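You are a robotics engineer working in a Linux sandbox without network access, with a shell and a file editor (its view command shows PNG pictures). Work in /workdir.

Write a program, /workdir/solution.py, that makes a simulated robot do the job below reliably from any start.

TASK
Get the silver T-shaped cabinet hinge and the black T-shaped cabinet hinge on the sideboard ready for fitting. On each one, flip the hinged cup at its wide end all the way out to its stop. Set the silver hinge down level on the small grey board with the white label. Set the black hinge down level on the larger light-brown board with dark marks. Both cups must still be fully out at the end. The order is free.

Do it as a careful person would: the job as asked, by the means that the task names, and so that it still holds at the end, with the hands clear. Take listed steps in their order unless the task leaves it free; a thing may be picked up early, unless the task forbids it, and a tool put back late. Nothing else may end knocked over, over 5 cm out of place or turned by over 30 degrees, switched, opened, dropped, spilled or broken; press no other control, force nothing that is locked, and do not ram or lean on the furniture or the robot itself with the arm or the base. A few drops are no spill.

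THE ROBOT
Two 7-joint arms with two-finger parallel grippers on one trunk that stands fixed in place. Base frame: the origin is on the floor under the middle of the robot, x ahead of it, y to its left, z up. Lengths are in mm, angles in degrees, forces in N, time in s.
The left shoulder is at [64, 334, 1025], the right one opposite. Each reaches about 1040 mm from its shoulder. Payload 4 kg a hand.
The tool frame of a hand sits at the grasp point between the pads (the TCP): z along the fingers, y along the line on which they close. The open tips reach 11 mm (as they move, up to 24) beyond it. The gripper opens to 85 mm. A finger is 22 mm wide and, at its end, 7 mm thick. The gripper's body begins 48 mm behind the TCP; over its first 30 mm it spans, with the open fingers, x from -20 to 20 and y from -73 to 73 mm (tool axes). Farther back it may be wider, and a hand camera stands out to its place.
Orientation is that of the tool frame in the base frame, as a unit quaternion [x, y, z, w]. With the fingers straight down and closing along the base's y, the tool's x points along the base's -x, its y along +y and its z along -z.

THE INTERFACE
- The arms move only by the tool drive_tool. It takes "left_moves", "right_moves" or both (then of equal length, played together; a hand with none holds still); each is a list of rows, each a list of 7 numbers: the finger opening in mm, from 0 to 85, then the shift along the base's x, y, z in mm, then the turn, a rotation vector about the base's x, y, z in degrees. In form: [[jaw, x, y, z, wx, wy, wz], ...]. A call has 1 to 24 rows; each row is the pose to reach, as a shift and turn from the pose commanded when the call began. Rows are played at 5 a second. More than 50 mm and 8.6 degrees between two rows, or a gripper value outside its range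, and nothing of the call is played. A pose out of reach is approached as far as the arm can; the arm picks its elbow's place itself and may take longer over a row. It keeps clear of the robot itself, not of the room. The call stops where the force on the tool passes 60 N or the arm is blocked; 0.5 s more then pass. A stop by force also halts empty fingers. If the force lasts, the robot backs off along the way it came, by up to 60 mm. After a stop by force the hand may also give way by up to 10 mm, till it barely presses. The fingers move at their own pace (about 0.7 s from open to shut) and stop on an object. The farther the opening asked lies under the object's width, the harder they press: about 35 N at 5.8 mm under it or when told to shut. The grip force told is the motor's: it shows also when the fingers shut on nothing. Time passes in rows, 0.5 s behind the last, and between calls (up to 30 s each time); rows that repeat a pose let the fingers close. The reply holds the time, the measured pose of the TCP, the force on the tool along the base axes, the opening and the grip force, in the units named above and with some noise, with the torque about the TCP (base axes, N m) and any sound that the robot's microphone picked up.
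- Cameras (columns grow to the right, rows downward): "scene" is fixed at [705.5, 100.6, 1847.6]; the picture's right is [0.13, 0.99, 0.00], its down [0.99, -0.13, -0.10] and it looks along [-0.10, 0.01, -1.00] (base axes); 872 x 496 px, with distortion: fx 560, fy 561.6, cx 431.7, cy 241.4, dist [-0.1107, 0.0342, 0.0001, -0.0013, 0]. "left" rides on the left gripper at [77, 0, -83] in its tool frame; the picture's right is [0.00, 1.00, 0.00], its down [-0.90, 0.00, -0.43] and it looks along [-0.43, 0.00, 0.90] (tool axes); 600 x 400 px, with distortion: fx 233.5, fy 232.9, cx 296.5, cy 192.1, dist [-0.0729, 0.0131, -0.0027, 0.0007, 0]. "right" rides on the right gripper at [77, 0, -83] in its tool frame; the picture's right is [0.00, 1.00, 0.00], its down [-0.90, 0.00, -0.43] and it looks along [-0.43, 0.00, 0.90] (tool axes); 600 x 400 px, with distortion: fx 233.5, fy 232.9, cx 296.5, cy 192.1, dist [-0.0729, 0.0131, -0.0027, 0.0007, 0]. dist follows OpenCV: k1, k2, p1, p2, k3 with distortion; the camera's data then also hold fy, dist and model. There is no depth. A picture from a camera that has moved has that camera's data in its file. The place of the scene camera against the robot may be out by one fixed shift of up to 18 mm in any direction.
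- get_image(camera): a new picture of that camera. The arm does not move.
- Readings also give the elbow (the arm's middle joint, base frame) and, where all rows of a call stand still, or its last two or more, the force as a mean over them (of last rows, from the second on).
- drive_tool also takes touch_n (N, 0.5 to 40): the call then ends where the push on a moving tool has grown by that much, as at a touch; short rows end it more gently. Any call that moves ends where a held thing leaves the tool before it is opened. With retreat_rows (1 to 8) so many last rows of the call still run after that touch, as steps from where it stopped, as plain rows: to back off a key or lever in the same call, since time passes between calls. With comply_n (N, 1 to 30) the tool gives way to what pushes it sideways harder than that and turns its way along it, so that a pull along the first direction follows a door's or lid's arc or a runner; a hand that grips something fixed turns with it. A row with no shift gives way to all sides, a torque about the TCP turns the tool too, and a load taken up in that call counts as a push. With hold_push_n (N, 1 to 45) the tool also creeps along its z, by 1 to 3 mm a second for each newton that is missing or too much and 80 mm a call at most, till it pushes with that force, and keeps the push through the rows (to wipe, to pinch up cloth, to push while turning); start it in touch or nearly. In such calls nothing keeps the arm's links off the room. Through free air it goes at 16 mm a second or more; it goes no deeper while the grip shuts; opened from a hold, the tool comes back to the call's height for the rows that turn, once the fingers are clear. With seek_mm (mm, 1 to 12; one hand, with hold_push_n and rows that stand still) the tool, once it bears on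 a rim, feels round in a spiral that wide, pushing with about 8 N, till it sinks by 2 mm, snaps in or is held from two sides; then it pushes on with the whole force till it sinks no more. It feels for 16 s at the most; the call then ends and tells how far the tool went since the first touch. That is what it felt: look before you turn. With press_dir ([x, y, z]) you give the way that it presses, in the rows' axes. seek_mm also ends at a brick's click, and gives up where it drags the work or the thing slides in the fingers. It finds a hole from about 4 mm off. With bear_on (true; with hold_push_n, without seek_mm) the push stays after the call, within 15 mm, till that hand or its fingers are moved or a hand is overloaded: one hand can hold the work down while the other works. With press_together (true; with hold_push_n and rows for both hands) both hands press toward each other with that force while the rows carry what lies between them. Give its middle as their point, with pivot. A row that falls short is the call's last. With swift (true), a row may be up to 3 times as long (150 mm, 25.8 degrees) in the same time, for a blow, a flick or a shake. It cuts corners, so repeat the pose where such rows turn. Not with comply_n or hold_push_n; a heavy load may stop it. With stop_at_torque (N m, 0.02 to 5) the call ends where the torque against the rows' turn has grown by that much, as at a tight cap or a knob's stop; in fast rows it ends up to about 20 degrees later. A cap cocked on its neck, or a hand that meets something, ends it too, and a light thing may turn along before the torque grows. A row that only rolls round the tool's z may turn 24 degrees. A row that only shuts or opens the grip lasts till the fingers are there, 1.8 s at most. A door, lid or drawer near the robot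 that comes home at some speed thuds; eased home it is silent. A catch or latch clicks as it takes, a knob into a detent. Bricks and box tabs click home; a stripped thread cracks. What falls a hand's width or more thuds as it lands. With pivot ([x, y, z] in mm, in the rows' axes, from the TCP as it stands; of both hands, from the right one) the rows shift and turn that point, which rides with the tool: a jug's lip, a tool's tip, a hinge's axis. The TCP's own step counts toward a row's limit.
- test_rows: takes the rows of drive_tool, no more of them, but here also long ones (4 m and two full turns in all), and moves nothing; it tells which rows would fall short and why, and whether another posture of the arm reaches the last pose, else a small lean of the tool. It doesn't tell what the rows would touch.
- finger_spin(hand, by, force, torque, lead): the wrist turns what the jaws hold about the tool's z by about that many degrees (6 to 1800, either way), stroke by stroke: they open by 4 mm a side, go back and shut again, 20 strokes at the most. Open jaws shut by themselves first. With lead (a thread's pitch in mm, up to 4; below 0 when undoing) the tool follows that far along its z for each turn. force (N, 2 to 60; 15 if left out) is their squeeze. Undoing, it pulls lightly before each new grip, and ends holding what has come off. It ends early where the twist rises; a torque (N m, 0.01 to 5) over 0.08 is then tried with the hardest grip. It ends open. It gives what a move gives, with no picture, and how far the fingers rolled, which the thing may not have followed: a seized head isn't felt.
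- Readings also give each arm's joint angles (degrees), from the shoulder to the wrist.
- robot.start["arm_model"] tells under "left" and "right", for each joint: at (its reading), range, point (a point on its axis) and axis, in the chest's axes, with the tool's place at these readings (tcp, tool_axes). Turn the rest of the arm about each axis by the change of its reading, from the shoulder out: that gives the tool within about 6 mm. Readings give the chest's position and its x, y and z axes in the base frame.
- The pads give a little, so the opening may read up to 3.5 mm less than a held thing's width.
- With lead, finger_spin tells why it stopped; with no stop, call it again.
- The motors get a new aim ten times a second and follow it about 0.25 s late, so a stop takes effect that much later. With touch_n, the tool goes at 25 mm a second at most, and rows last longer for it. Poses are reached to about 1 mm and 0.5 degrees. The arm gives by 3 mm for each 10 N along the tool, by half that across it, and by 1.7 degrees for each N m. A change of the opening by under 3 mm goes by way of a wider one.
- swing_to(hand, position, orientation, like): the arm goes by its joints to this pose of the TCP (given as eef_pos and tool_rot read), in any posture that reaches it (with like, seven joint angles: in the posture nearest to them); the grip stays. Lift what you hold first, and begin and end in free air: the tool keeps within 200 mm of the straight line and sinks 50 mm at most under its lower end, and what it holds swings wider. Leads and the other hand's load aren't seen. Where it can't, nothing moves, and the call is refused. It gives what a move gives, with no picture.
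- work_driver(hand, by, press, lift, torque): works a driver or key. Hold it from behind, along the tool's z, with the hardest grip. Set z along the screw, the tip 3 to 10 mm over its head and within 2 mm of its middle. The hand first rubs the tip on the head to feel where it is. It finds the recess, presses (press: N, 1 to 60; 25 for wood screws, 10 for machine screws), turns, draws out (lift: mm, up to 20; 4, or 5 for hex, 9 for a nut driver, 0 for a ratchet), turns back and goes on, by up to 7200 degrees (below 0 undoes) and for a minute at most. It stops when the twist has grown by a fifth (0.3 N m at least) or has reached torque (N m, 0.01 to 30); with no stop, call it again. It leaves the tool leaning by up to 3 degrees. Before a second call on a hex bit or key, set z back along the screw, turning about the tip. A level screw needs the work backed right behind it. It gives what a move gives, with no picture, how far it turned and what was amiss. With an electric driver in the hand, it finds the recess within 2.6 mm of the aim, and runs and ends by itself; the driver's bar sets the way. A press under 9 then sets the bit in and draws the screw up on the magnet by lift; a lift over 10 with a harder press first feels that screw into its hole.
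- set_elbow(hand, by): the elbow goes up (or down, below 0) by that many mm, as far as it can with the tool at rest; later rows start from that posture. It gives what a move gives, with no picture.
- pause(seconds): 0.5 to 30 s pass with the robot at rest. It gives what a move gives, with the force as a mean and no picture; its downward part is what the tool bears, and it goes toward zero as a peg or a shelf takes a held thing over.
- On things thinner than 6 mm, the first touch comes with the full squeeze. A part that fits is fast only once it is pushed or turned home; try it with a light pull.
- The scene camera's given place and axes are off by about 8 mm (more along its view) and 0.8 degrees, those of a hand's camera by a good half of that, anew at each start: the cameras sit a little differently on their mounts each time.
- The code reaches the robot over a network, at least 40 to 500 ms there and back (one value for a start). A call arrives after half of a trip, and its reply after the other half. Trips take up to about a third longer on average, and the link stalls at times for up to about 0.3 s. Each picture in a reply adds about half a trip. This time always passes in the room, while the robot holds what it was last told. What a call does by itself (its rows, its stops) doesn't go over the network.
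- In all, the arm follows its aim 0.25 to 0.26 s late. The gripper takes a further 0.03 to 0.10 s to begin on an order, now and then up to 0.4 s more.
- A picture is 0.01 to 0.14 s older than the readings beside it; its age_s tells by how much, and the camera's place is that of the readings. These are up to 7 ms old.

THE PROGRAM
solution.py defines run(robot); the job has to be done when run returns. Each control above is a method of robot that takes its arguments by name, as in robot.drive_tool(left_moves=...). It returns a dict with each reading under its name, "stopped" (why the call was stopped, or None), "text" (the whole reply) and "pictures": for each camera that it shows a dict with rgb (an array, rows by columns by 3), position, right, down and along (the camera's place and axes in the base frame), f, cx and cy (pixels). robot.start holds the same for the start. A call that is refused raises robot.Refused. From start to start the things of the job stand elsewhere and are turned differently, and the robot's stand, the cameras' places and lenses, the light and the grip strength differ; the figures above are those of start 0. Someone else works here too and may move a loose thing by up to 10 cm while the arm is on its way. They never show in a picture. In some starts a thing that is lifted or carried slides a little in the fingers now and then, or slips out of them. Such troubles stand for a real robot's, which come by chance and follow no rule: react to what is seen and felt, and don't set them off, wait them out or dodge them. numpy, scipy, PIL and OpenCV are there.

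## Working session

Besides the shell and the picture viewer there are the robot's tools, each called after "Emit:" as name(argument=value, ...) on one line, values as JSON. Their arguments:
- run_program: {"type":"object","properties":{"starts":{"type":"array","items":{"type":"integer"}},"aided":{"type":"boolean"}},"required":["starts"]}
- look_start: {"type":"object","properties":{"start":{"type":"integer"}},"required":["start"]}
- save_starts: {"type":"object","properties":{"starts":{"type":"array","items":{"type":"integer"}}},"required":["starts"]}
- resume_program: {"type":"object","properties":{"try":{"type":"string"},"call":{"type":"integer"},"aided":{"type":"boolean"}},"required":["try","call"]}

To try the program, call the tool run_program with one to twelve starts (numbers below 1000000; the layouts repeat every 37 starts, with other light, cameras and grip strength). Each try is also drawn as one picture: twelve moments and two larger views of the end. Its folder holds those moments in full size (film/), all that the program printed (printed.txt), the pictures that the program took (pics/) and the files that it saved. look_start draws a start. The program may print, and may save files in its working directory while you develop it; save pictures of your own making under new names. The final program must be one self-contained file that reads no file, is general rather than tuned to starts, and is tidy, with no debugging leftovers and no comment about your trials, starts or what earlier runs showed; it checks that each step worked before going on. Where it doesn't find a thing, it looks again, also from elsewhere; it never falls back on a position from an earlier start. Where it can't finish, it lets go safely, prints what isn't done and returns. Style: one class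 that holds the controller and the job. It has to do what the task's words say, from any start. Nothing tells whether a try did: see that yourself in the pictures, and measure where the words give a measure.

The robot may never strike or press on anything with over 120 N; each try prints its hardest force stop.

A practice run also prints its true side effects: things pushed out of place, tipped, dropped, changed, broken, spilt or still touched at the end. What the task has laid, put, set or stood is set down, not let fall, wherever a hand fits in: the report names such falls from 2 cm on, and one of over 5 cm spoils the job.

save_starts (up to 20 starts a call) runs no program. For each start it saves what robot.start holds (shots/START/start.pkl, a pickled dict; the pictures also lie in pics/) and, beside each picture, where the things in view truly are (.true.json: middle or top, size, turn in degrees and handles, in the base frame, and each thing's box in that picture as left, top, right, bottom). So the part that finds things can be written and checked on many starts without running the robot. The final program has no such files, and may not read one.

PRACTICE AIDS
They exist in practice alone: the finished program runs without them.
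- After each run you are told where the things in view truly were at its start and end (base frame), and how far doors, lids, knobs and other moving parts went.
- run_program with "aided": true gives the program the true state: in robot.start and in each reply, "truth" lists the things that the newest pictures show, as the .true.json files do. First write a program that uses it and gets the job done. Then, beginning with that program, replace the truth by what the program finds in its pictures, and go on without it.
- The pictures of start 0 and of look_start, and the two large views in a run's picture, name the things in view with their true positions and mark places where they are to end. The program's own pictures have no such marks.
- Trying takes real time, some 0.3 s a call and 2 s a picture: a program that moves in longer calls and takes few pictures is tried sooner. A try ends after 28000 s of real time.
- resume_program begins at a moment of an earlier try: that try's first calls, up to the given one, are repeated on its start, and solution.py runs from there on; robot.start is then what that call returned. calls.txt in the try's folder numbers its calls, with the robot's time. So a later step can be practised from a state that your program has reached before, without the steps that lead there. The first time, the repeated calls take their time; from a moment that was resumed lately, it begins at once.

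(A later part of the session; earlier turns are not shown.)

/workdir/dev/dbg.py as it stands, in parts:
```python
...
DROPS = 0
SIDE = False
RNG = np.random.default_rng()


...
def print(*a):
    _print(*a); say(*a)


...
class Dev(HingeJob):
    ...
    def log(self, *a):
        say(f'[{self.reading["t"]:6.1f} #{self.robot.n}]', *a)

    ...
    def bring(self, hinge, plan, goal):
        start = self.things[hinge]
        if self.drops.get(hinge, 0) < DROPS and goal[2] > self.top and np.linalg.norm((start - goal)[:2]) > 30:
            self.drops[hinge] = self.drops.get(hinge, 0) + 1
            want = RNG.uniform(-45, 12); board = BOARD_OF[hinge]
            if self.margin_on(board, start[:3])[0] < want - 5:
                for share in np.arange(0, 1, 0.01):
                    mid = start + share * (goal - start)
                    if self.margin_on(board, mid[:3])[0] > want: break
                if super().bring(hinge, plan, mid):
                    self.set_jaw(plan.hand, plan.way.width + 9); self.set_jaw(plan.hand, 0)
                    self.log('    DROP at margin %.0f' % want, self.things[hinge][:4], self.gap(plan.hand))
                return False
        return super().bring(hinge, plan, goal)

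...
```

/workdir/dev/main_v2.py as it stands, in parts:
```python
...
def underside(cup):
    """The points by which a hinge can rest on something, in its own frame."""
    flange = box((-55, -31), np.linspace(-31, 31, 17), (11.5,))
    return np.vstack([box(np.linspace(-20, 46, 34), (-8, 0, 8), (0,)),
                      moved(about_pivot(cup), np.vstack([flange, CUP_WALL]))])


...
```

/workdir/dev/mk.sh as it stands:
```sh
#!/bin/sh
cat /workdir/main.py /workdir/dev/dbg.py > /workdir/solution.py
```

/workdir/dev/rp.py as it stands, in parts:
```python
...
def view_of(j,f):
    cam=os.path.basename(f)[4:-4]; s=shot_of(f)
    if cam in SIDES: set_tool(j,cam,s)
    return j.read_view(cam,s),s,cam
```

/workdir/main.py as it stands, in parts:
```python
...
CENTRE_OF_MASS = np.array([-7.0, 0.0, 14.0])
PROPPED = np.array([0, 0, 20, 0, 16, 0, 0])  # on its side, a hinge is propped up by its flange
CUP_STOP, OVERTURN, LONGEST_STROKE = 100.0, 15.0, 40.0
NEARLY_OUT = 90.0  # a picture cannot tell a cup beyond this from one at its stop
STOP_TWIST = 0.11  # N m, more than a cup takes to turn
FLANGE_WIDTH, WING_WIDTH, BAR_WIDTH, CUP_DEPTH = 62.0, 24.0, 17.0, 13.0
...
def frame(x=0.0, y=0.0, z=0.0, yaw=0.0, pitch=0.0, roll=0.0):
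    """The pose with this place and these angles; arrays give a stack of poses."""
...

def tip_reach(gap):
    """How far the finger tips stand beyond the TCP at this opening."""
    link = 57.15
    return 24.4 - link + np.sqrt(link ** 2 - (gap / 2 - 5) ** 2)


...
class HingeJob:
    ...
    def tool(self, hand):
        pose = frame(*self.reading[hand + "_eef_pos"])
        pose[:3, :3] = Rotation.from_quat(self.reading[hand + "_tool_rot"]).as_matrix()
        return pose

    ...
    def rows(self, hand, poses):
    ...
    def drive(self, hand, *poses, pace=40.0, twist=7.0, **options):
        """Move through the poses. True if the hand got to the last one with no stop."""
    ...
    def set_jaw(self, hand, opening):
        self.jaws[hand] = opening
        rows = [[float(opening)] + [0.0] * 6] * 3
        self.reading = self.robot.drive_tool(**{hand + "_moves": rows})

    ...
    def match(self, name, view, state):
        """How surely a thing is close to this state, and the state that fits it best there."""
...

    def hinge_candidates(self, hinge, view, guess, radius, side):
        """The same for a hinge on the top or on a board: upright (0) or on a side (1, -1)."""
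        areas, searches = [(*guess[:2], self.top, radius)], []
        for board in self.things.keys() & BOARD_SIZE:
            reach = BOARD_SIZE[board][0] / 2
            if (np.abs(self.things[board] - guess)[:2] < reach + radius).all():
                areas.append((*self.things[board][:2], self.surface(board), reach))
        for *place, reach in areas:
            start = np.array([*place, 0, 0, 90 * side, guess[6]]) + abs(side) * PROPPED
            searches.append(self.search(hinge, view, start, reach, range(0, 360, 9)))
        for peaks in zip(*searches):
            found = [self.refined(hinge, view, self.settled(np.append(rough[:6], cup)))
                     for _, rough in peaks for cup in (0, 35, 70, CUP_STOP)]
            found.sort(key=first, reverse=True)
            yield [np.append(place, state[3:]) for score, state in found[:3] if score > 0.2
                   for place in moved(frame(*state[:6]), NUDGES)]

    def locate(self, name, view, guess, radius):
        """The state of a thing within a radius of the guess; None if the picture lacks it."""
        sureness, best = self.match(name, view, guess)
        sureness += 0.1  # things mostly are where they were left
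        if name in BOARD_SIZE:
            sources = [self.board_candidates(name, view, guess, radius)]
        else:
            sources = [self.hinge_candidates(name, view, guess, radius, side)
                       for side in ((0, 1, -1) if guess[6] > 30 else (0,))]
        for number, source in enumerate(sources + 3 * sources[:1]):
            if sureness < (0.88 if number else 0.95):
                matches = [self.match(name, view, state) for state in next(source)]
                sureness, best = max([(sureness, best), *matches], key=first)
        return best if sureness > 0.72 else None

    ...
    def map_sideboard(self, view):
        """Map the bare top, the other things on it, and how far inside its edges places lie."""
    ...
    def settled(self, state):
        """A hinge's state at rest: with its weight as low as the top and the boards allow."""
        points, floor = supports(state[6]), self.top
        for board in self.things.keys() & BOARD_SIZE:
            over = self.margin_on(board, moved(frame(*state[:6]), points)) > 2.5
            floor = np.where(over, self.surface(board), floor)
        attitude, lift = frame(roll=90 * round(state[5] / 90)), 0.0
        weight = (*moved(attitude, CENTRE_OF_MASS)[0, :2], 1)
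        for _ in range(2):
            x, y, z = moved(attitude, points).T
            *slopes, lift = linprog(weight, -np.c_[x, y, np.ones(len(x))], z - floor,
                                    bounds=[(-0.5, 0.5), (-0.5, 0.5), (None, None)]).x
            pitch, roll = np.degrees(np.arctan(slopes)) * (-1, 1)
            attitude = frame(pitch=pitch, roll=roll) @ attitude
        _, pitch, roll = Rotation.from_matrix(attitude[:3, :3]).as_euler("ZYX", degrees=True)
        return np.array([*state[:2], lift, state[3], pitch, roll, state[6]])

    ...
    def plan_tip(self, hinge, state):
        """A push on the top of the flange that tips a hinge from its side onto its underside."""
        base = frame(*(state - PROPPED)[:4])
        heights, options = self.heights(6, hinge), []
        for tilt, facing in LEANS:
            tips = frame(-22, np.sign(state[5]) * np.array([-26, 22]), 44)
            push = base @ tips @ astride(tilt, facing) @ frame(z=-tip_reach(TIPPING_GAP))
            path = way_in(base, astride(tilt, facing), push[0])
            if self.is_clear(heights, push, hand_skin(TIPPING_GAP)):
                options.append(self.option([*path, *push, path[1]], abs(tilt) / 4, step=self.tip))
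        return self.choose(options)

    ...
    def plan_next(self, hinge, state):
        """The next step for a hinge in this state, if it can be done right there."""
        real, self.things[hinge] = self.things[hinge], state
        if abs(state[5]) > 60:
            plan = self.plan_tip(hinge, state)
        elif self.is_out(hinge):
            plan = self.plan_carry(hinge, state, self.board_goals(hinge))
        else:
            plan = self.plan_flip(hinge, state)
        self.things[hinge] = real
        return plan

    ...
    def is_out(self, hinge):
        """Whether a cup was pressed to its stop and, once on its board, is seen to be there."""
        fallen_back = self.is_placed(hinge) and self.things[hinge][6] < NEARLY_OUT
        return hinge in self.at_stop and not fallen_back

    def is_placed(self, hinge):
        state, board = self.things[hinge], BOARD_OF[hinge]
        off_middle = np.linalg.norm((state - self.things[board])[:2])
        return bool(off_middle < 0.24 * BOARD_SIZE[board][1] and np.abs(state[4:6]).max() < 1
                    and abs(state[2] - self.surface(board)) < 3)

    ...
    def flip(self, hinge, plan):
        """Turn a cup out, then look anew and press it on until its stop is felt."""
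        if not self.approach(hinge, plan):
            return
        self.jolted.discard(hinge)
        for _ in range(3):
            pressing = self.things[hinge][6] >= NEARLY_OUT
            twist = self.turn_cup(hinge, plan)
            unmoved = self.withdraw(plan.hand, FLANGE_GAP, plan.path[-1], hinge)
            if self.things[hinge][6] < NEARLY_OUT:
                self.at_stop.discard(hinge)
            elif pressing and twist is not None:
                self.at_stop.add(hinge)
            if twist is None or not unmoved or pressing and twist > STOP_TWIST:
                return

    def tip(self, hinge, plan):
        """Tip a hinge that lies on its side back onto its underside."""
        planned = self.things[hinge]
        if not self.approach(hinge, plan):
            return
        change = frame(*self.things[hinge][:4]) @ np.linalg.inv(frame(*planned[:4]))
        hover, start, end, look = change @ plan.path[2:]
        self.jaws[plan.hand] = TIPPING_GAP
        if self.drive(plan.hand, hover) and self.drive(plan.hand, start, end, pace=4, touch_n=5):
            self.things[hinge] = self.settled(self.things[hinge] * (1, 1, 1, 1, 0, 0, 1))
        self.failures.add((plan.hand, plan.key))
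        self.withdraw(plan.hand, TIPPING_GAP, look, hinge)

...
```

```bash
cd /workdir && python3 - <<'EOF'
s=open('main.py').read()
def rep(a,b):
    global s
    assert s.count(a)==1,a
    s=s.replace(a,b)
rep("""PROPPED = np.array([0, 0, 20, 0, 16, 0, 0])  # on its side, a hinge is propped up by its flange
""","""# The lift, pitch and roll of a hinge that lies upright, on its side, or leaning on a wing.
RESTS = np.array([[0, 0, 0], [20, 16, 90], [20, 16, -90], [4, 0, 31], [4, 0, -31]])
""")
rep("""NEARLY_OUT = 90.0  # a picture cannot tell a cup beyond this from one at its stop
""","""NEARLY_OUT = 90.0  # the last stroke begins here at the latest
# A picture cannot tell a cup beyond this from one at its stop; a polished one mirrors the top.
LOOKS_OUT = {"silver hinge": 75.0, "black hinge": 90.0}
""")
rep("""def tip_reach(gap):
""","""def rest_of(state):
    \"\"\"The way of lying that a hinge is in or would fall into.\"\"\"
    roll = abs(state[5])
    return RESTS[0 if roll < 27 else (3 if roll < 60 else 1) + (state[5] < 0)]


def tip_reach(gap):
""")
rep('''    def hinge_candidates(self, hinge, view, guess, radius, side):
        """The same for a hinge on the top or on a board: upright (0) or on a side (1, -1)."""
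''','''    def hinge_candidates(self, hinge, view, guess, radius, rest):
        """The same for a hinge that lies in one of its ways, on the top or on a board."""
''')
rep("""        for *place, reach in areas:
            start = np.array([*place, 0, 0, 90 * side, guess[6]]) + abs(side) * PROPPED
""","""        for x, y, z, reach in areas:
            start = np.array([x, y, z + rest[0], 0, *rest[1:], guess[6]])
""")
rep("""            sources = [self.hinge_candidates(name, view, guess, radius, side)
                       for side in ((0, 1, -1) if guess[6] > 30 else (0,))]
""","""            sources = [self.hinge_candidates(name, view, guess, radius, rest)
                       for rest in (RESTS if guess[6] > 30 else RESTS[:1])]
""")
rep("frame(roll=90 * round(state[5] / 90)), 0.0","frame(roll=rest_of(state)[2]), 0.0")
rep('''        """A push on the top of the flange that tips a hinge from its side onto its underside."""
        base = frame(*(state - PROPPED)[:4])
''','''        """A push on the top of the flange that tips a hinge back onto its underside."""
        base = frame(*state[:2], state[2] - rest_of(state)[0], state[3])
''')
rep("""        if abs(state[5]) > 60:
            plan = self.plan_tip""","""        if abs(state[5]) > 60 or 28 < abs(state[5]) < 34:  # on its side, or leaning on a wing
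            plan = self.plan_tip""")
rep("self.is_placed(hinge) and self.things[hinge][6] < NEARLY_OUT","self.is_placed(hinge) and self.things[hinge][6] < LOOKS_OUT[hinge]")
rep("pressing = self.things[hinge][6] >= NEARLY_OUT","pressing = self.things[hinge][6] >= LOOKS_OUT[hinge]")
rep("if self.things[hinge][6] < NEARLY_OUT:","if self.things[hinge][6] < LOOKS_OUT[hinge]:")
rep('"""Tip a hinge that lies on its side back onto its underside."""','"""Tip a hinge that lies on its side or leans on a wing back onto its underside."""')
open('main.py','w').write(s)
EOF
awk 'length>100' main.py; grep -n "PROPPED\|NEARLY_OUT" main.py; cat dev/ev.py
cat > dev/t50.py <<'EOF'
from dev.rp import *
d='runs/022_start27/pics/'
j=job(0)
v,s,_=view_of(j,d+'005_scene.png'); j.map_sideboard(v)
j.things={'grey board':np.array([704,-63,920,140,0,0,0.]),'brown board':np.array([994,5,920,-53,0,0,0.]),'silver hinge':np.array([705,-62,938,-39,0,0,100.])}
for f in ('000_right','010_right','015_right'): view_of(j,d+f+'.png')
n='black hinge'; j.things[n]=np.array([850,-130,920,0,0,0,100.])
for k in (203,214,220,226,233,239,245,254,261,270):
    v,s,c=view_of(j,d+'%03d_right.png'%k); t=time.time()
    r=j.locate(n,v,j.things[n].copy(),130); print(k,r,None if r is None else round(j.match(n,v,r.copy())[0],2),round(time.time()-t,1))
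    if r is not None: j.things[n]=r
EOF
export OMP_NUM_THREADS=1 OPENBLAS_NUM_THREADS=1; python3 -m dev.t50
```

```text
39:NEARLY_OUT = 90.0  # the last stroke begins here at the latest
242:    cup = min(cup, NEARLY_OUT)
"""usage: ev out.pkl mode(l/w/n) names globs...   vision harness"""
from dev.off import *
import glob,sys,multiprocessing as mp
cv2.setNumThreads(1)
def cases(f):
    o=load(f); out=[]
    if not o['truth']: return out
    j,v,o=replay(f); rng=np.random.default_rng(abs(hash(f[5:]))%1000 if 0 else sum(map(ord,f)))
    for n,t in o['truth'].items():
        if n in BOARD_SIZE: j.things[n]=t.copy()
    for n in BOARD_OF:
        if n[0] not in NAMES or n not in o['truth']: continue
        t=o['truth'][n].copy()
        if np.isnan(t[6]) or (o['camera']!='scene' and (np.linalg.norm(v.eye-t[:3])>330 or o['camera'] not in j.mounts)): continue
        if o['camera']!='scene' and o['reading'][o['camera']+'_finger_gap']<60 : continue
        if o['camera']=='scene' and not j.scene_shift.any(): continue
        t[2]+=j.top-920
        for m in BOARD_OF:
            if m in o['truth'] and not np.isnan(o['truth'][m][6]): j.things[m]=o['truth'][m].copy()
        so=solids_of(n,t); w,_=outline(v,so,3.0); vis=in_sight(v,w@np.vstack(so),j.covers(n)).mean()
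        if vis<0.9: continue
        rec=dict(f=f[5:-4].replace('/shot',':'),n=n,t=t,vis=vis,sight=turned([0,0,-t[3]])@(v.eye-t[:3]),cam=o['camera'][0])
        def err(r):
            if r is None: return None
            return np.r_[(turned([0,0,-t[3]])@(r-t)[:3])[:2],wrapped(r[3]-t[3]),r[6]-t[6]]
        t0=time.time()
        if 'l' in MODE:
            g=t+np.r_[rng.uniform(-3,3,2),0,rng.uniform(-3,3),0,0,0]; r=j.locate(n,v,g,130); rec['l']=(j.sureness,err(r))
        if 'w' in MODE:
            a=rng.uniform(0,6.3); g=t+np.r_[np.array([np.cos(a),np.sin(a)])*rng.uniform(10,100),0,rng.uniform(-70,70),0,0,0]; r=j.locate(n,v,g,130); rec['w']=(j.sureness,err(r))
        rec['time']=time.time()-t0
        out.append(rec)
    if 'n' in MODE and 's' in NAMES and o['camera']!='scene' and o['camera'] in j.mounts and 'grey board' in o['truth']:
        b=o['truth']['grey board']; s=o['truth'].get('silver hinge')
        if np.linalg.norm(v.eye-b[:3])<330 and o['reading'][o['camera']+'_finger_gap']>60 and (s is None or np.linalg.norm(s[:2]-b[:2])>200):
            g=b+(0,0,18,rng.integers(18)*20,0,0,100); r=j.locate('silver hinge',v,g,130)
            out.append(dict(f=f[5:-4].replace('/shot',':'),n='none',neg=(j.sureness,r is not None)))
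    return out
if __name__=='__main__':
    MODE,NAMES=sys.argv[1:3]
    _l=HingeJob.match
    def match(self,*a,**k):
        r=_l(self,*a,**k); self.sureness=max(self.sureness,r[0]); return r
    _lo=HingeJob.locate
    def locate(self,*a,**k):
        self.sureness=0; return _lo(self,*a,**k)
    HingeJob.match=match; HingeJob.locate=locate
    fs=sorted(sum([glob.glob(a) for a in sys.argv[3:]],[]))
    with mp.Pool(2) as p: R=sum(p.map(cases,fs,chunksize=4),[])
    pickle.dump(R,open('ev.pkl','wb'))
    def cls(r): return r['n'][:3]+(' board' if r['t'][2]>930 else ' table')+(' open' if r['t'][6]>50 else ' shut')
    for c in sorted({cls(r) for r in R if r['n']!='none'}):
        for m in 'lw':
            S=[r for r in R if r['n']!='none' and cls(r)==c and m in r]
            if not S: continue
            su=np.array([r[m][0] for r in S]); ok=[r for r in S if r[m][1] is not None and np.abs(r[m][1][:2]).max()<5 and abs(r[m][1][2])<6 and abs(r[m][1][3])<10]
            E=np.array([r[m][1] for r in ok]); bad=[r for r in S if not any(r is k for k in ok)]
            print(c,m,'%d/%d'%(len(ok),len(S)),'sure',np.percentile(su,[0,10,50]),'rms',np.sqrt((E**2).mean(0)).round(1),'cupmin %.0f'%E[:,3].min(),'t %.1f'%np.mean([r['time'] for r in S]))
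            for r in bad[:6]: print('     ',r['f'],r['cam'],'%.2f'%r[m][0],None if r[m][1] is None else r[m][1].round(),r['sight'].round())
    N=[r for r in R if r['n']=='none']
    if N: print('neg',len(N),'accepted',[r['f'] for r in N if r['neg'][1]],np.sort([r['neg'][0] for r in N])[-8:])
203 [ 884.83 -135.84  920.      3.12    0.      0.     97.53] 1.0 7.0
214 [ 883.7  -145.57  924.25    2.14    0.     32.11  100.  ] 0.99 20.9
220 [ 884.93 -145.19  924.23    2.5     0.     31.92   97.3 ] 0.99 0.3
226 [ 884.05 -145.28  924.24    2.23    0.     32.01   98.58] 0.99 0.3
233 [ 883.97 -145.69  924.23    2.49    0.     31.96   98.08] 1.0 0.3
239 [ 884.94 -145.36  924.24    2.55    0.     31.97   98.25] 0.99 0.3
245 [ 884.3  -145.31  924.24    2.19    0.     31.98   98.25] 0.99 0.4
254 [ 904.39 -170.96  924.1    22.66    0.     30.79   97.46] 1.0 22.2
261 [ 904.89 -170.64  924.23   22.33    0.     31.89   97.2 ] 1.0 0.4
270 [ 927.07 -178.89  920.     36.54    0.      0.     96.22] 1.0 5.8
```

```bash
cd /workdir && sed -n 176,184p runs/022_start27/calls.txt; sh dev/mk.sh; wc -l solution.py
```

```text
176 439.6 s drive_tool
177 441.6 s drive_tool
178 443.9 s drive_tool
179 445.7 s drive_tool
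180 447.4 s drive_tool
181 449.0 s pause
182 449.4 s get_image
183 481.4 s drive_tool
184 484.9 s swing_to
1529 solution.py
```

Emit:
resume_program(try="022_start27", call=183, aided=true)

```text
start 27: the program ran to its end; ended at 490 s after 2 calls; force stops 0; side effects: cup hinge was let fall 3 cm into its place; picture: runs/023_start27/film.png
truly, at the start (base frame, mm): cup hinge cup middle [686.0, 162.0, 927.0], turned to -0.0 degrees (shut 0.0, open 100.0); cup hinge middle [688.0, 109.0, 927.0], turned -88.0 degrees; board coupon middle [704.0, -63.0, 929.0], turned 140.0 degrees; cup hinge cup middle [540.0, -147.0, 927.0], turned to -0.0 degrees (shut 0.0, open 100.0); cup hinge middle [588.0, -169.0, 927.0], turned -25.0 degrees; rough beech front middle [994.0, 5.0, 930.0], turned -53.0 degrees
truly, at the end (base frame, mm): cup hinge cup middle [678.0, -40.0, 962.0], turned to 100.0 degrees (shut 0.0, open 100.0); cup hinge middle [716.0, -71.0, 945.0], turned -39.0 degrees; board coupon middle [704.0, -63.0, 929.0], turned 140.0 degrees; cup hinge cup middle [897.0, -120.0, 939.0], turned to 99.8 degrees (shut 0.0, open 100.0); cup hinge middle [941.0, -92.0, 938.0], turned 32.0 degrees; rough beech front middle [994.0, 5.0, 930.0], turned -53.0 degrees
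truly, parts that move: cup hinge cup turns from 0 (shut) to 100 (open) degrees: -0 at the start, -0 to -0 on the way, -0 at the end; cup hinge cup turns from 0 (shut) to 100 (open) degrees: -0 at the start, -0 to -0 on the way, -0 at the end; left case latch turns from 0 (shut) to 100 (open) degrees: 100 at the start, 100 to 100 on the way, 100 at the end; cup hinge cup turns from 0 (shut) to 100 (open) degrees: 0 at the start, 0 to 100 on the way, 100 at the end; cup hinge cup turns from 0 (shut) to 100 (open) degrees: 36.4 at the start, 36.4 to 36.5 on the way, 36.5 at the end; cup hinge cup turns from 0 (shut) to 100 (open) degrees: 73.6 at the start, 73.6 to 73.6 on the way, 73.6 at the end; cup hinge cup turns from 0 (shut) to 100 (open) degrees: 73.7 at the start, 73.7 to 73.7 on the way, 73.7 at the end; cup hinge cup turns from 0 (shut) to 100 (open) degrees: 73.7 at the start, 73.7 to 73.7 on the way, 73.7 at the end
Trouble: 'left'
Not done: the silver hinge is not seen on the grey board with its cup out.
Not done: the black hinge is not seen on the brown board with its cup out.
```

```bash
cd /workdir && python3 - <<'EOF'
s=open('dev/dbg.py').read()
s=s.replace("SIDE = False\n","SIDE = False\nLEAN = True\n",1)
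s=s.replace("""        start = self.things[hinge]
        if self.drops.get""","""        start = self.things[hinge]
        if LEAN and hinge not in self.drops and goal[2] > self.top and plan.way.width == BAR_WIDTH:
            self.drops[hinge] = 1; sign = RNG.choice([-1, 1]); hand = plan.hand
            base = frame(*start[:6]); up = frame(z=14) @ base
            lean = frame(z=9.5) @ base @ frame(roll=38 * sign)
            ok = self.drive(hand, up @ plan.way.grip, up @ frame(roll=38 * sign) @ plan.way.grip, pace=20, twist=6) and self.drive(hand, lean @ plan.way.grip, pace=2, touch_n=6)
            self.set_jaw(hand, BAR_WIDTH + 5); self.drive(hand, self.tool(hand) @ frame(z=-50), pace=6)
            self.drive(hand, frame(z=50) @ base @ plan.way.grip); self.set_jaw(hand, 0)
            self.log('    LEAN', sign, ok)
            return False
        if self.drops.get""",1)
open('dev/dbg.py','w').write(s)
EOF
sh dev/mk.sh; cat dev/sum.sh
```

```text
#!/bin/sh
for d in $(ls -dv runs/$1_*); do echo "== $d $(grep -c FLIP $d/log.txt)F $(grep -c CARRY $d/log.txt)C $(ls $d/shot*.pkl | wc -l)shots $(grep -o 'top [0-9.]*' $d/log.txt) $(grep -o 'END.*' $d/log.txt)"; grep -e '????' -e 'grasp F' -e '!!' -e ': None' -e TILT -e CUP -e DROP -e Trouble -e 'Not done' -e Error -e ' swing ' $d/log.txt | cut -c1-${2:-170}; done
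```

Emit:
run_program(starts=[111,112,113,114], aided=true)

```text
start 111: the program ran to its end; ended at 422 s after 214 calls; force stops 0; side effects: none; picture: runs/024_start111/film.png
truly, at the start (base frame, mm): cup hinge cup middle [508.0, 210.0, 927.0], turned to -0.0 degrees (shut 0.0, open 100.0); cup hinge middle [558.0, 193.0, 927.0], turned -19.0 degrees; board coupon middle [663.0, 57.0, 929.0], turned -49.0 degrees; cup hinge cup middle [650.0, -53.0, 927.0], turned to -0.0 degrees (shut 0.0, open 100.0); cup hinge middle [681.0, -96.0, 927.0], turned -55.0 degrees; rough beech front middle [785.0, 295.0, 930.0], turned -37.0 degrees
truly, at the end (base frame, mm): cup hinge cup middle [640.0, 84.0, 962.0], turned to 100.0 degrees (shut 0.0, open 100.0); cup hinge middle [671.0, 46.0, 945.0], turned -50.0 degrees; board coupon middle [663.0, 57.0, 929.0], turned -49.0 degrees; cup hinge cup middle [814.0, 272.0, 964.0], turned to 100.0 degrees (shut 0.0, open 100.0); cup hinge middle [775.0, 302.0, 947.0], turned 143.0 degrees; rough beech front middle [785.0, 295.0, 930.0], turned -37.0 degrees
truly, parts that move: cup hinge cup turns from 0 (shut) to 100 (open) degrees: -0 at the start, -0 to -0 on the way, -0 at the end; cup hinge cup turns from 0 (shut) to 100 (open) degrees: -0 at the start, -0 to -0 on the way, -0 at the end; left case latch turns from 0 (shut) to 100 (open) degrees: 100 at the start, 100 to 100 on the way, 100 at the end; cup hinge cup turns from 0 (shut) to 100 (open) degrees: -0 at the start, -0 to -0 on the way, -0 at the end; cup hinge cup turns from 0 (shut) to 100 (open) degrees: -0 at the start, -0 to -0 on the way, -0 at the end; cup hinge cup turns from 0 (shut) to 100 (open) degrees: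 -0 at the start, -0 to -0 on the way, 0 at the end; cup hinge cup turns from 0 (shut) to 100 (open) degrees: 35.7 at the start, 35.7 to 35.7 on the way, 35.7 at the end; cup hinge cup turns from 0 (shut) to 100 (open) degrees: 35.8 at the start, 35.8 to 36 on the way, 36 at the end
The silver hinge slipped out of the fingers.
The black hinge slipped out of the fingers.

start 112: the program ran to its end; ended at 378 s after 203 calls; force stops 0; side effects: none; picture: runs/024_start112/film.png
truly, at the start (base frame, mm): cup hinge cup middle [487.0, 149.0, 927.0], turned to -0.0 degrees (shut 0.0, open 100.0); cup hinge middle [451.0, 111.0, 927.0], turned -134.0 degrees; board coupon middle [601.0, -165.0, 929.0], turned -5.0 degrees; cup hinge cup middle [455.0, -107.0, 927.0], turned to -0.0 degrees (shut 0.0, open 100.0); cup hinge middle [465.0, -159.0, 927.0], turned -79.0 degrees; rough beech front middle [847.0, -190.0, 930.0], turned 8.0 degrees
truly, at the end (base frame, mm): cup hinge cup middle [565.0, -161.0, 962.0], turned to 100.0 degrees (shut 0.0, open 100.0); cup hinge middle [614.0, -166.0, 945.0], turned -5.0 degrees; board coupon middle [601.0, -165.0, 929.0], turned -5.0 degrees; cup hinge cup middle [882.0, -172.0, 964.0], turned to 100.0 degrees (shut 0.0, open 100.0); cup hinge middle [838.0, -196.0, 947.0], turned -151.0 degrees; rough beech front middle [847.0, -190.0, 930.0], turned 8.0 degrees
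truly, parts that move: cup hinge cup turns from 0 (shut) to 100 (open) degrees: -0 at the start, -0 to -0 on the way, -0 at the end; cup hinge cup turns from 0 (shut) to 100 (open) degrees: -0 at the start, -0 to -0 on the way, -0 at the end; left case latch turns from 0 (shut) to 100 (open) degrees: 100 at the start, 100 to 100 on the way, 100 at the end; tool case lid turns from 180 (shut) to 0 (open) degrees: -0 at the start, -0 to -0 on the way, -0 at the end; cup hinge cup turns from 0 (shut) to 100 (open) degrees: 36.4 at the start, 36.4 to 36.4 on the way, 36.4 at the end; cup hinge cup turns from 0 (shut) to 100 (open) degrees: 72.9 at the start, 72.9 to 72.9 on the way, 72.9 at the end; cup hinge cup turns from 0 (shut) to 100 (open) degrees: 72.9 at the start, 72.9 to 72.9 on the way, 72.9 at the end; cup hinge cup turns from 0 (shut) to 100 (open) degrees: 72.9 at the start, 72.9 to 100 on the way, 100 at the end
The left hand missed its grip.
The silver hinge slipped out of the fingers.
The black hinge slipped out of the fingers.

start 113: the program ran to its end; ended at 459 s after 236 calls; force stops 0; side effects: none; picture: runs/024_start113/film.png
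truly, at the start (base frame, mm): cup hinge cup middle [587.0, 340.0, 927.0], turned to -0.0 degrees (shut 0.0, open 100.0); cup hinge middle [633.0, 314.0, 927.0], turned -30.0 degrees; board coupon middle [580.0, -54.0, 929.0], turned 60.0 degrees; cup hinge cup middle [671.0, 74.0, 927.0], turned to -0.0 degrees (shut 0.0, open 100.0); cup hinge middle [625.0, 48.0, 927.0], turned -150.0 degrees; rough beech front middle [710.0, 192.0, 930.0], turned -3.0 degrees
truly, at the end (base frame, mm): cup hinge cup middle [588.0, -23.0, 962.0], turned to 100.0 degrees (shut 0.0, open 100.0); cup hinge middle [579.0, -71.0, 945.0], turned -100.0 degrees; board coupon middle [580.0, -54.0, 929.0], turned 60.0 degrees; cup hinge cup middle [742.0, 179.0, 964.0], turned to 100.0 degrees (shut 0.0, open 100.0); cup hinge middle [697.0, 199.0, 947.0], turned 156.0 degrees; rough beech front middle [710.0, 192.0, 930.0], turned -3.0 degrees
truly, parts that move: cup hinge cup turns from 0 (shut) to 100 (open) degrees: -0 at the start, -0 to -0 on the way, -0 at the end; cup hinge cup turns from 0 (shut) to 100 (open) degrees: -0 at the start, -0 to -0 on the way, 0 at the end; left case latch turns from 0 (shut) to 100 (open) degrees: 100 at the start, 100 to 100 on the way, 100 at the end; cup hinge cup turns from 0 (shut) to 100 (open) degrees: -0 at the start, -0 to -0 on the way, -0 at the end; cup hinge cup turns from 0 (shut) to 100 (open) degrees: 36.6 at the start, 36.6 to 36.6 on the way, 36.6 at the end; cup hinge cup turns from 0 (shut) to 100 (open) degrees: 36.6 at the start, 36.6 to 36.6 on the way, 36.6 at the end; cup hinge cup turns from 0 (shut) to 100 (open) degrees: 73.7 at the start, 73.7 to 73.7 on the way, 73.7 at the end; cup hinge cup turns from 0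 (shut) to 100 (open) degrees: 73.9 at the start, 73.9 to 73.9 on the way, 73.9 at the end
The silver hinge slipped out of the fingers.
The black hinge slipped out of the fingers.
The black hinge slipped out of the fingers.

start 114: the program ran to its end; ended at 476 s after 220 calls; force stops 0; side effects: none; picture: runs/024_start114/film.png
truly, at the start (base frame, mm): cup hinge cup middle [788.0, 263.0, 927.0], turned to -0.0 degrees (shut 0.0, open 100.0); cup hinge middle [820.0, 221.0, 927.0], turned -52.0 degrees; board coupon middle [678.0, -210.0, 929.0], turned 105.0 degrees; cup hinge cup middle [636.0, 79.0, 927.0], turned to -0.0 degrees (shut 0.0, open 100.0); cup hinge middle [640.0, 26.0, 927.0], turned -86.0 degrees; rough beech front middle [912.0, -155.0, 930.0], turned -22.0 degrees
truly, at the end (base frame, mm): cup hinge cup middle [661.0, -180.0, 962.0], turned to 100.0 degrees (shut 0.0, open 100.0); cup hinge middle [688.0, -221.0, 945.0], turned -57.0 degrees; board coupon middle [678.0, -210.0, 929.0], turned 105.0 degrees; cup hinge cup middle [947.0, -143.0, 964.0], turned to 100.0 degrees (shut 0.0, open 100.0); cup hinge middle [900.0, -158.0, 947.0], turned -162.0 degrees; rough beech front middle [912.0, -155.0, 930.0], turned -22.0 degrees
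truly, parts that move: cup hinge cup turns from 0 (shut) to 100 (open) degrees: -0 at the start, -0 to -0 on the way, -0 at the end; cup hinge cup turns from 0 (shut) to 100 (open) degrees: -0 at the start, -0 to 72 on the way, 72 at the end; left case latch turns from 0 (shut) to 100 (open) degrees: 100 at the start, 100 to 100 on the way, 100 at the end; cup hinge cup turns from 0 (shut) to 100 (open) degrees: -0 at the start, -0 to -0 on the way, -0 at the end; cup hinge cup turns from 0 (shut) to 100 (open) degrees: -0 at the start, -0 to -0 on the way, -0 at the end; cup hinge cup turns from 0 (shut) to 100 (open) degrees: -0 at the start, -0 to -0 on the way, -0 at the end; cup hinge cup turns from 0 (shut) to 100 (open) degrees: 1.6 at the start, 1.6 to 1.6 on the way, 1.6 at the end; cup hinge cup turns from 0 (shut) to 100 (open) degrees: 1.6 at the start, 1.6 to 1.6 on the way, 1.6 at the end
The left hand missed its grip.
The silver hinge slipped out of the fingers.
The black hinge slipped out of the fingers.
```

```bash
cd /workdir; for s in 111 112 113 114; do echo "== $s $(grep -o 'top [0-9.]*' runs/024_start$s/log.txt)"; grep -A7 -e 'LEAN' runs/024_start$s/log.txt | grep -v "slipped\|grasp True" | cut -c1-190; grep -e '????' -e ': None' -e '!!' runs/024_start$s/log.txt | cut -c1-170; done
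```

```text
== 111 top 920.3
[ 177.8 #71]     LEAN 1 True
[ 183.5 #77]   shot11 silver hinge: [531.5 248.4 920.3  40.4 100. ] 0.99 v1.0   err [ 0.2 -0.2  0.3] -0.6 cup 0
[ 183.5 #77] CARRY silver hinge left to [663.4  57.  938.3 -49.3] tilt 15 w 17 gap 42 cost 4 turn -90 [ 23.9   8.8   3.8  90.6  13.   73.5 -63.4]
[ 191.5 #83]   shot12 silver hinge: [531.1 248.9 920.3  40.4  99.8] 0.98 v1.0   err [0.2 0.4 0.3] -0.6 cup -0
[ 204.2 #89]   shot13 grey board: [663.   56.6 920.3 130.5   0. ] 1.00 v0.6   err [ 0.4 -0.3  0.3] -0.5 cup 0
[ 208.8 #91]     set down: off [-0.3 -0.7  0.1] [-1.0, 0.2, 1.6] 16.8 stopped in row 14
--
[ 363.3 #178]     LEAN -1 True
[ 369.5 #184]   shot23 black hinge: [512.1 -73.4 920.3 140.  100. ] 1.00 v1.0   err [-0.2 -0.1  0.3] -0.0 cup 0
[ 369.5 #184] CARRY black hinge left to [786.  294.8 940.3 143.4] tilt 30 w 17 gap 42 cost 8 turn 3 [49.  14.2  1.6 89.5  4.7 46.6 -9.9]
[ 378.7 #190]   shot24 black hinge: [512.1 -73.1 920.3 140.4 100. ] 0.98 v1.0   err [ 0.1 -0.3  0.3] 0.4 cup 0
[ 394.0 #197]   shot25 brown board: [784.7 295.2 920.3 143.4   0. ] 1.00 v0.6   err [-0.4  0.   0.3] 0.4 cup 0
[ 399.0 #199]     set down: off [-0.1 -0.  -0.1] [-0.7, 0.4, 0.1] 16.6 stopped in row 16
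== 112 top 920.8
[ 177.6 #80]     LEAN 1 True
[ 183.7 #86]   shot12 silver hinge: [480.9  74.4 920.8 -76.5 100. ] 0.89 v1.0   err [0.4 0.7 0.8] 0.5 cup 0
[ 183.7 #86] CARRY silver hinge right to [ 601.9 -165.7  938.8   -5.1] tilt 0 w 17 gap 42 cost 0 turn 71 [  48.4   32.9    0.6   53.1   -0.3   94.1 -124.4]
[ 192.7 #92]   shot13 silver hinge: [481.   74.  920.8 -76.5 100. ] 0.89 v1.0   err [0.8 0.7 0.8] 0.5 cup 0
[ 204.2 #98]   shot14 grey board: [ 600.9 -165.3  920.8  175.     0. ] 1.00 v0.6   err [-0.1 -0.3  0.8] -0.0 cup 0
[ 209.2 #100]     set down: off [ 0.4  0.4 -0.2] [0.0, 0.0, 1.2] 17.1 stopped in row 13
--
[ 321.3 #167]     LEAN 1 True
[ 328.0 #173]   shot22 black hinge: [ 465.9 -149.4  920.8  -76.7  100. ] 0.99 v1.0   err [-0.  -0.1  0.8] 0.3 cup 0
[ 328.0 #173] CARRY black hinge right to [ 847.9 -190.8  940.8 -151.7] tilt 42 w 17 gap 42 cost 10 turn -75 [-44.3  23.3 -57.9  95.8 -23.4  74.1  98.8]
[ 336.4 #179]   shot23 black hinge: [ 466.2 -149.5  920.8  -76.5  100. ] 0.95 v1.0   err [0.2 0.1 0.8] 0.5 cup 0
[ 351.4 #186]   shot24 brown board: [ 846.5 -190.9  920.8    8.7    0. ] 1.00 v0.5   err [-0.6 -0.8  0.8] 0.7 cup 0
[ 356.4 #188]     set down: off [0.1 0.8 0.2] [-0.6, -0.5, 1.1] 16.5 stopped in row 14
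== 113 top 919.8
[ 166.7 #66]     LEAN 1 True
[ 173.2 #72]   shot10 silver hinge: [632.9 320.  919.8 -34.3  95.7] 0.92 v1.0   err [ 1.6  0.7 -0.2] -0.3 cup -4
[ 173.2 #72] CARRY silver hinge left to [ 580.   -53.8  937.8 -100.4] tilt 30 w 17 gap 42 cost 8 turn -66 [  5.3  12.1  21.   93.  -31.4  58.6  61.4]
[ 181.2 #78]   shot11 silver hinge: [633.3 319.9 919.8 -34.6  95.6] 0.86 v1.0   err [ 1.9  0.9 -0.2] -0.6 cup -4
[ 194.0 #84]   shot12 grey board: [580.  -54.1 919.8  59.6   0. ] 1.00 v0.5   err [-0.1 -0.  -0.2] -0.4 cup 0
[ 198.4 #86]     set down: off [-0.2  0.6  4.1] [0.3, 0.0, 1.1] 16.6 stopped in row 10
--
[ 379.4 #186]     LEAN 1 True
[ 385.8 #192]   shot24 black hinge: [493.7 186.2 919.8 157.7  97.5] 0.99 v1.0   err [ 0.4  0.  -0.2] -0.3 cup -3
[ 385.8 #192] CARRY black hinge left to [710.2 191.5 939.8 156.9] tilt 15 w 17 gap 42 cost 4 turn -1 [20.   1.5 -0.5 98.9 -0.5 64.6  1.9]
[ 395.7 #198]   shot25 black hinge: [494.  186.3 919.8 157.7  97.9] 0.98 v1.0   err [ 0.1 -0.1 -0.2] -0.3 cup -2
[ 407.5 #204]   shot26 brown board: [709.9 192.1 919.8  -3.3   0. ] 1.00 v0.7   err [-0.1  0.1 -0.2] -0.3 cup 0
[ 412.8 #206]     set down: off [-0.3  0.2  0.2] [-0.5, -0.1, 1.0] 16.8 stopped in row 14
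[  18.5 #3]   shot1 grey board: [556.1 -82.  920.   59.4   0. ] 0.20 v1.0 wide 1.00 v1.0  err [-36.3   6.7   0. ] -0.6 cup 0 ???? true [580. -54. 920.  60.   0.   0.   0.
   !! #116 drive_tool t=257.2 stopped in row 8 (left hand): the held thing left the tool; the comman []
== 114 top 921.2
[ 231.6 #97]     LEAN -1 False
[ 238.3 #103]   shot14 silver hinge: [588.4 -71.5 921.2 -32.  100. ] 0.97 v1.0   err [1.4 0.4 1.2] -0.0 cup 0
[ 238.3 #103] CARRY silver hinge right to [ 678.7 -209.9  939.2  -55.3] tilt 15 w 17 gap 42 cost 4 turn -23 [ 39.4  26.3   4.5  65.9  11.9  82.2 -68.4]
[ 249.9 #109]   shot15 silver hinge: [587.8 -71.2 921.2 -32.  100. ] 0.93 v1.0   err [0.8 0.4 1.2] -0.0 cup 0
[ 263.2 #115]   shot16 grey board: [ 678.3 -210.3  921.2  104.9    0. ] 1.00 v0.6   err [-0.4 -0.2  1.2] -0.1 cup 0
[ 268.6 #117]     set down: off [-0.2 -0.7  1. ] [0.6, 0.5, 0.7] 17.2 stopped in row 12
--
[ 406.8 #185]     LEAN -1 False
[ 414.1 #191]   shot24 black hinge: [626.8  38.1 921.2 -74.3 100. ] 0.61 v1.0 wide 0.99 v1.0  err [ 0.3 -0.7  1.2] -0.3 cup 0
[ 414.1 #191] CARRY black hinge right to [ 912.  -155.4  941.2 -162.1] tilt 42 w 17 gap 42 cost 10 turn -88 [ 11.1  41.4 -12.8  53.2 -33.7  83.4  88.4]
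[ 429.2 #197]   shot25 black hinge: [627.1  38.6 921.2 -73.7 100. ] 0.93 v1.0   err [-0.2 -0.3  1.2] 0.3 cup 0
[ 443.2 #203]   shot26 brown board: [ 912.1 -155.9  921.2  158.1    0. ] 1.00 v0.6   err [ 0.4 -0.8  1.2] 0.1 cup 0
[ 449.1 #205]     set down: off [ 0.3 -0.7  1. ] [0.0, -0.2, 0.6] 16.8 stopped in row 15
   !! #93 drive_tool t=224.4 None ['right hand out of reach, approached as far as the arm can: row 8 (row 8: joint 6']
   !! #95 drive_tool t=227.0 None ['right hand out of reach, approached as far as the arm can: row 2 (row 2: joint 6']
   !! #181 drive_tool t=398.7 stopped in row 8 (right hand): the held thing left the tool; the comma []
   !! #183 drive_tool t=403.0 None ['right hand out of reach, approached as far as the arm can: row 8 (row 8: joint 4']
```

```bash
cd /workdir && python3 - <<'EOF'
s=open('dev/dbg.py').read()
a=s.index("        if LEAN and hinge not in"); b=s.index("        if self.drops.get")
s=s[:a]+"""        if LEAN and self.drops.get(hinge, 0) < 3 and goal[2] > self.top and plan.way.width == BAR_WIDTH:
            self.drops[hinge] = self.drops.get(hinge, 0) + 1; sign = RNG.choice([-1, 1]); hand = plan.hand
            base = frame(*start[:6]); up = frame(z=12) @ base; grip = frame(z=5) @ plan.way.grip
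            if "fall short" in self.robot.test_rows(**{hand + "_moves": self.rows(hand, [up @ frame(roll=33 * sign) @ grip])})["text"]: sign = -sign
            self.set_jaw(hand, 28); self.drive(hand, base @ grip); self.set_jaw(hand, 0)
            lean = base @ frame(roll=33 * sign)
            ok = self.drive(hand, up @ grip, frame(z=12) @ lean @ grip, pace=20, twist=5); self.drive(hand, frame(z=1) @ lean @ grip, pace=0.8, touch_n=3)
            self.set_jaw(hand, BAR_WIDTH + 10); self.drive(hand, self.tool(hand) @ frame(z=-50), pace=8)
            self.drive(hand, frame(z=55) @ base @ plan.way.grip); self.set_jaw(hand, 0)
            self.log('    LEAN', sign, ok)
            return False
"""+s[b:]
open('dev/dbg.py','w').write(s)
EOF
sh dev/mk.sh
```

```text
(no output)
```

Emit:
run_program(starts=[115,116], aided=true)

```text
start 115: the program ran to its end; ended at 695 s after 313 calls; force stops 0; side effects: none; picture: runs/025_start115/film.png
truly, at the start (base frame, mm): cup hinge cup middle [450.0, 506.0, 927.0], turned to -0.0 degrees (shut 0.0, open 100.0); cup hinge middle [491.0, 473.0, 927.0], turned -38.0 degrees; board coupon middle [517.0, 372.0, 929.0], turned -165.0 degrees; cup hinge cup middle [506.0, 198.0, 927.0], turned to -0.0 degrees (shut 0.0, open 100.0); cup hinge middle [492.0, 147.0, 927.0], turned -105.0 degrees; rough beech front middle [750.0, 228.0, 930.0], turned 101.0 degrees; left case latch middle [587.0, -297.0, 934.0], turned to 100.0 degrees (shut 0.0, open 100.0)
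truly, at the end (base frame, mm): cup hinge cup middle [552.0, 384.0, 962.0], turned to 100.0 degrees (shut 0.0, open 100.0); cup hinge middle [504.0, 371.0, 945.0], turned -165.0 degrees; board coupon middle [517.0, 372.0, 929.0], turned -165.0 degrees; cup hinge cup middle [777.0, 250.0, 964.0], turned to 100.0 degrees (shut 0.0, open 100.0); cup hinge middle [739.0, 217.0, 947.0], turned -139.0 degrees; rough beech front middle [750.0, 228.0, 930.0], turned 101.0 degrees
truly, parts that move: cup hinge cup turns from 0 (shut) to 100 (open) degrees: -0 at the start, -0 to -0 on the way, -0 at the end; cup hinge cup turns from 0 (shut) to 100 (open) degrees: -0 at the start, -0 to 73.8 on the way, 73.8 at the end; left case latch turns from 0 (shut) to 100 (open) degrees: 100 at the start, 100 to 100 on the way, 100 at the end; cup hinge cup turns from 0 (shut) to 100 (open) degrees: 0 at the start, 0 to 0 on the way, 0 at the end; cup hinge cup turns from 0 (shut) to 100 (open) degrees: -0 at the start, -0 to -0 on the way, -0 at the end; cup hinge cup turns from 0 (shut) to 100 (open) degrees: -0 at the start, -0 to -0 on the way, -0 at the end; cup hinge cup turns from 0 (shut) to 100 (open) degrees: -0 at the start, -0 to -0 on the way, -0 at the end; cup hinge cup turns from 0 (shut) to 100 (open) degrees: 0 at the start, 0 to 0 on the way, 0 at the end
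The silver hinge slipped out of the fingers.
The silver hinge slipped out of the fingers.
The silver hinge slipped out of the fingers.
The black hinge slipped out of the fingers.
The black hinge slipped out of the fingers.
The black hinge slipped out of the fingers.

start 116: the program ran to its end; ended at 1014 s after 378 calls; force stops 0; side effects: rough front was pushed out of place; picture: runs/025_start116/film.png
truly, at the start (base frame, mm): cup hinge cup middle [510.0, 157.0, 927.0], turned to -0.0 degrees (shut 0.0, open 100.0); cup hinge middle [486.0, 111.0, 927.0], turned -118.0 degrees; board coupon middle [601.0, 103.0, 929.0], turned -156.0 degrees; cup hinge cup middle [464.0, -132.0, 927.0], turned to -0.0 degrees (shut 0.0, open 100.0); cup hinge middle [493.0, -177.0, 927.0], turned -58.0 degrees; rough beech front middle [928.0, -223.0, 930.0], turned 160.0 degrees
truly, at the end (base frame, mm): cup hinge cup middle [627.0, 115.0, 962.0], turned to 100.0 degrees (shut 0.0, open 100.0); cup hinge middle [582.0, 95.0, 945.0], turned -156.0 degrees; board coupon middle [601.0, 103.0, 929.0], turned -156.0 degrees; cup hinge cup middle [960.0, -224.0, 936.0], turned to 97.4 degrees (shut 0.0, open 100.0); cup hinge middle [1011.0, -224.0, 950.0], turned 1.0 degrees; rough beech front middle [1068.0, -216.0, 929.0], turned -179.0 degrees
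truly, parts that move: cup hinge cup turns from 0 (shut) to 100 (open) degrees: -0 at the start, -0 to -0 on the way, -0 at the end; cup hinge cup turns from 0 (shut) to 100 (open) degrees: -0 at the start, -0 to -0 on the way, -0 at the end; left case latch turns from 0 (shut) to 100 (open) degrees: 100 at the start, 100 to 100 on the way, 100 at the end; tool case lid turns from 180 (shut) to 0 (open) degrees: -0 at the start, -0 to -0 on the way, -0 at the end; cup hinge cup turns from 0 (shut) to 100 (open) degrees: -0 at the start, -0 to -0 on the way, -0 at the end; cup hinge cup turns from 0 (shut) to 100 (open) degrees: -0 at the start, -0 to -0 on the way, -0 at the end; cup hinge cup turns from 0 (shut) to 100 (open) degrees: -0 at the start, -0 to 73.3 on the way, 73.3 at the end; cup hinge cup turns from 0 (shut) to 100 (open) degrees: 0 at the start, 0 to 73.3 on the way, 73.3 at the end
The silver hinge slipped out of the fingers.
The silver hinge slipped out of the fingers.
The left hand missed its grip.
The silver hinge slipped out of the fingers.
The black hinge slipped out of the fingers.
The black hinge slipped out of the fingers.
The black hinge slipped out of the fingers.
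The right hand missed its grip.
Not done: the black hinge is not seen on the brown board with its cup out.
```

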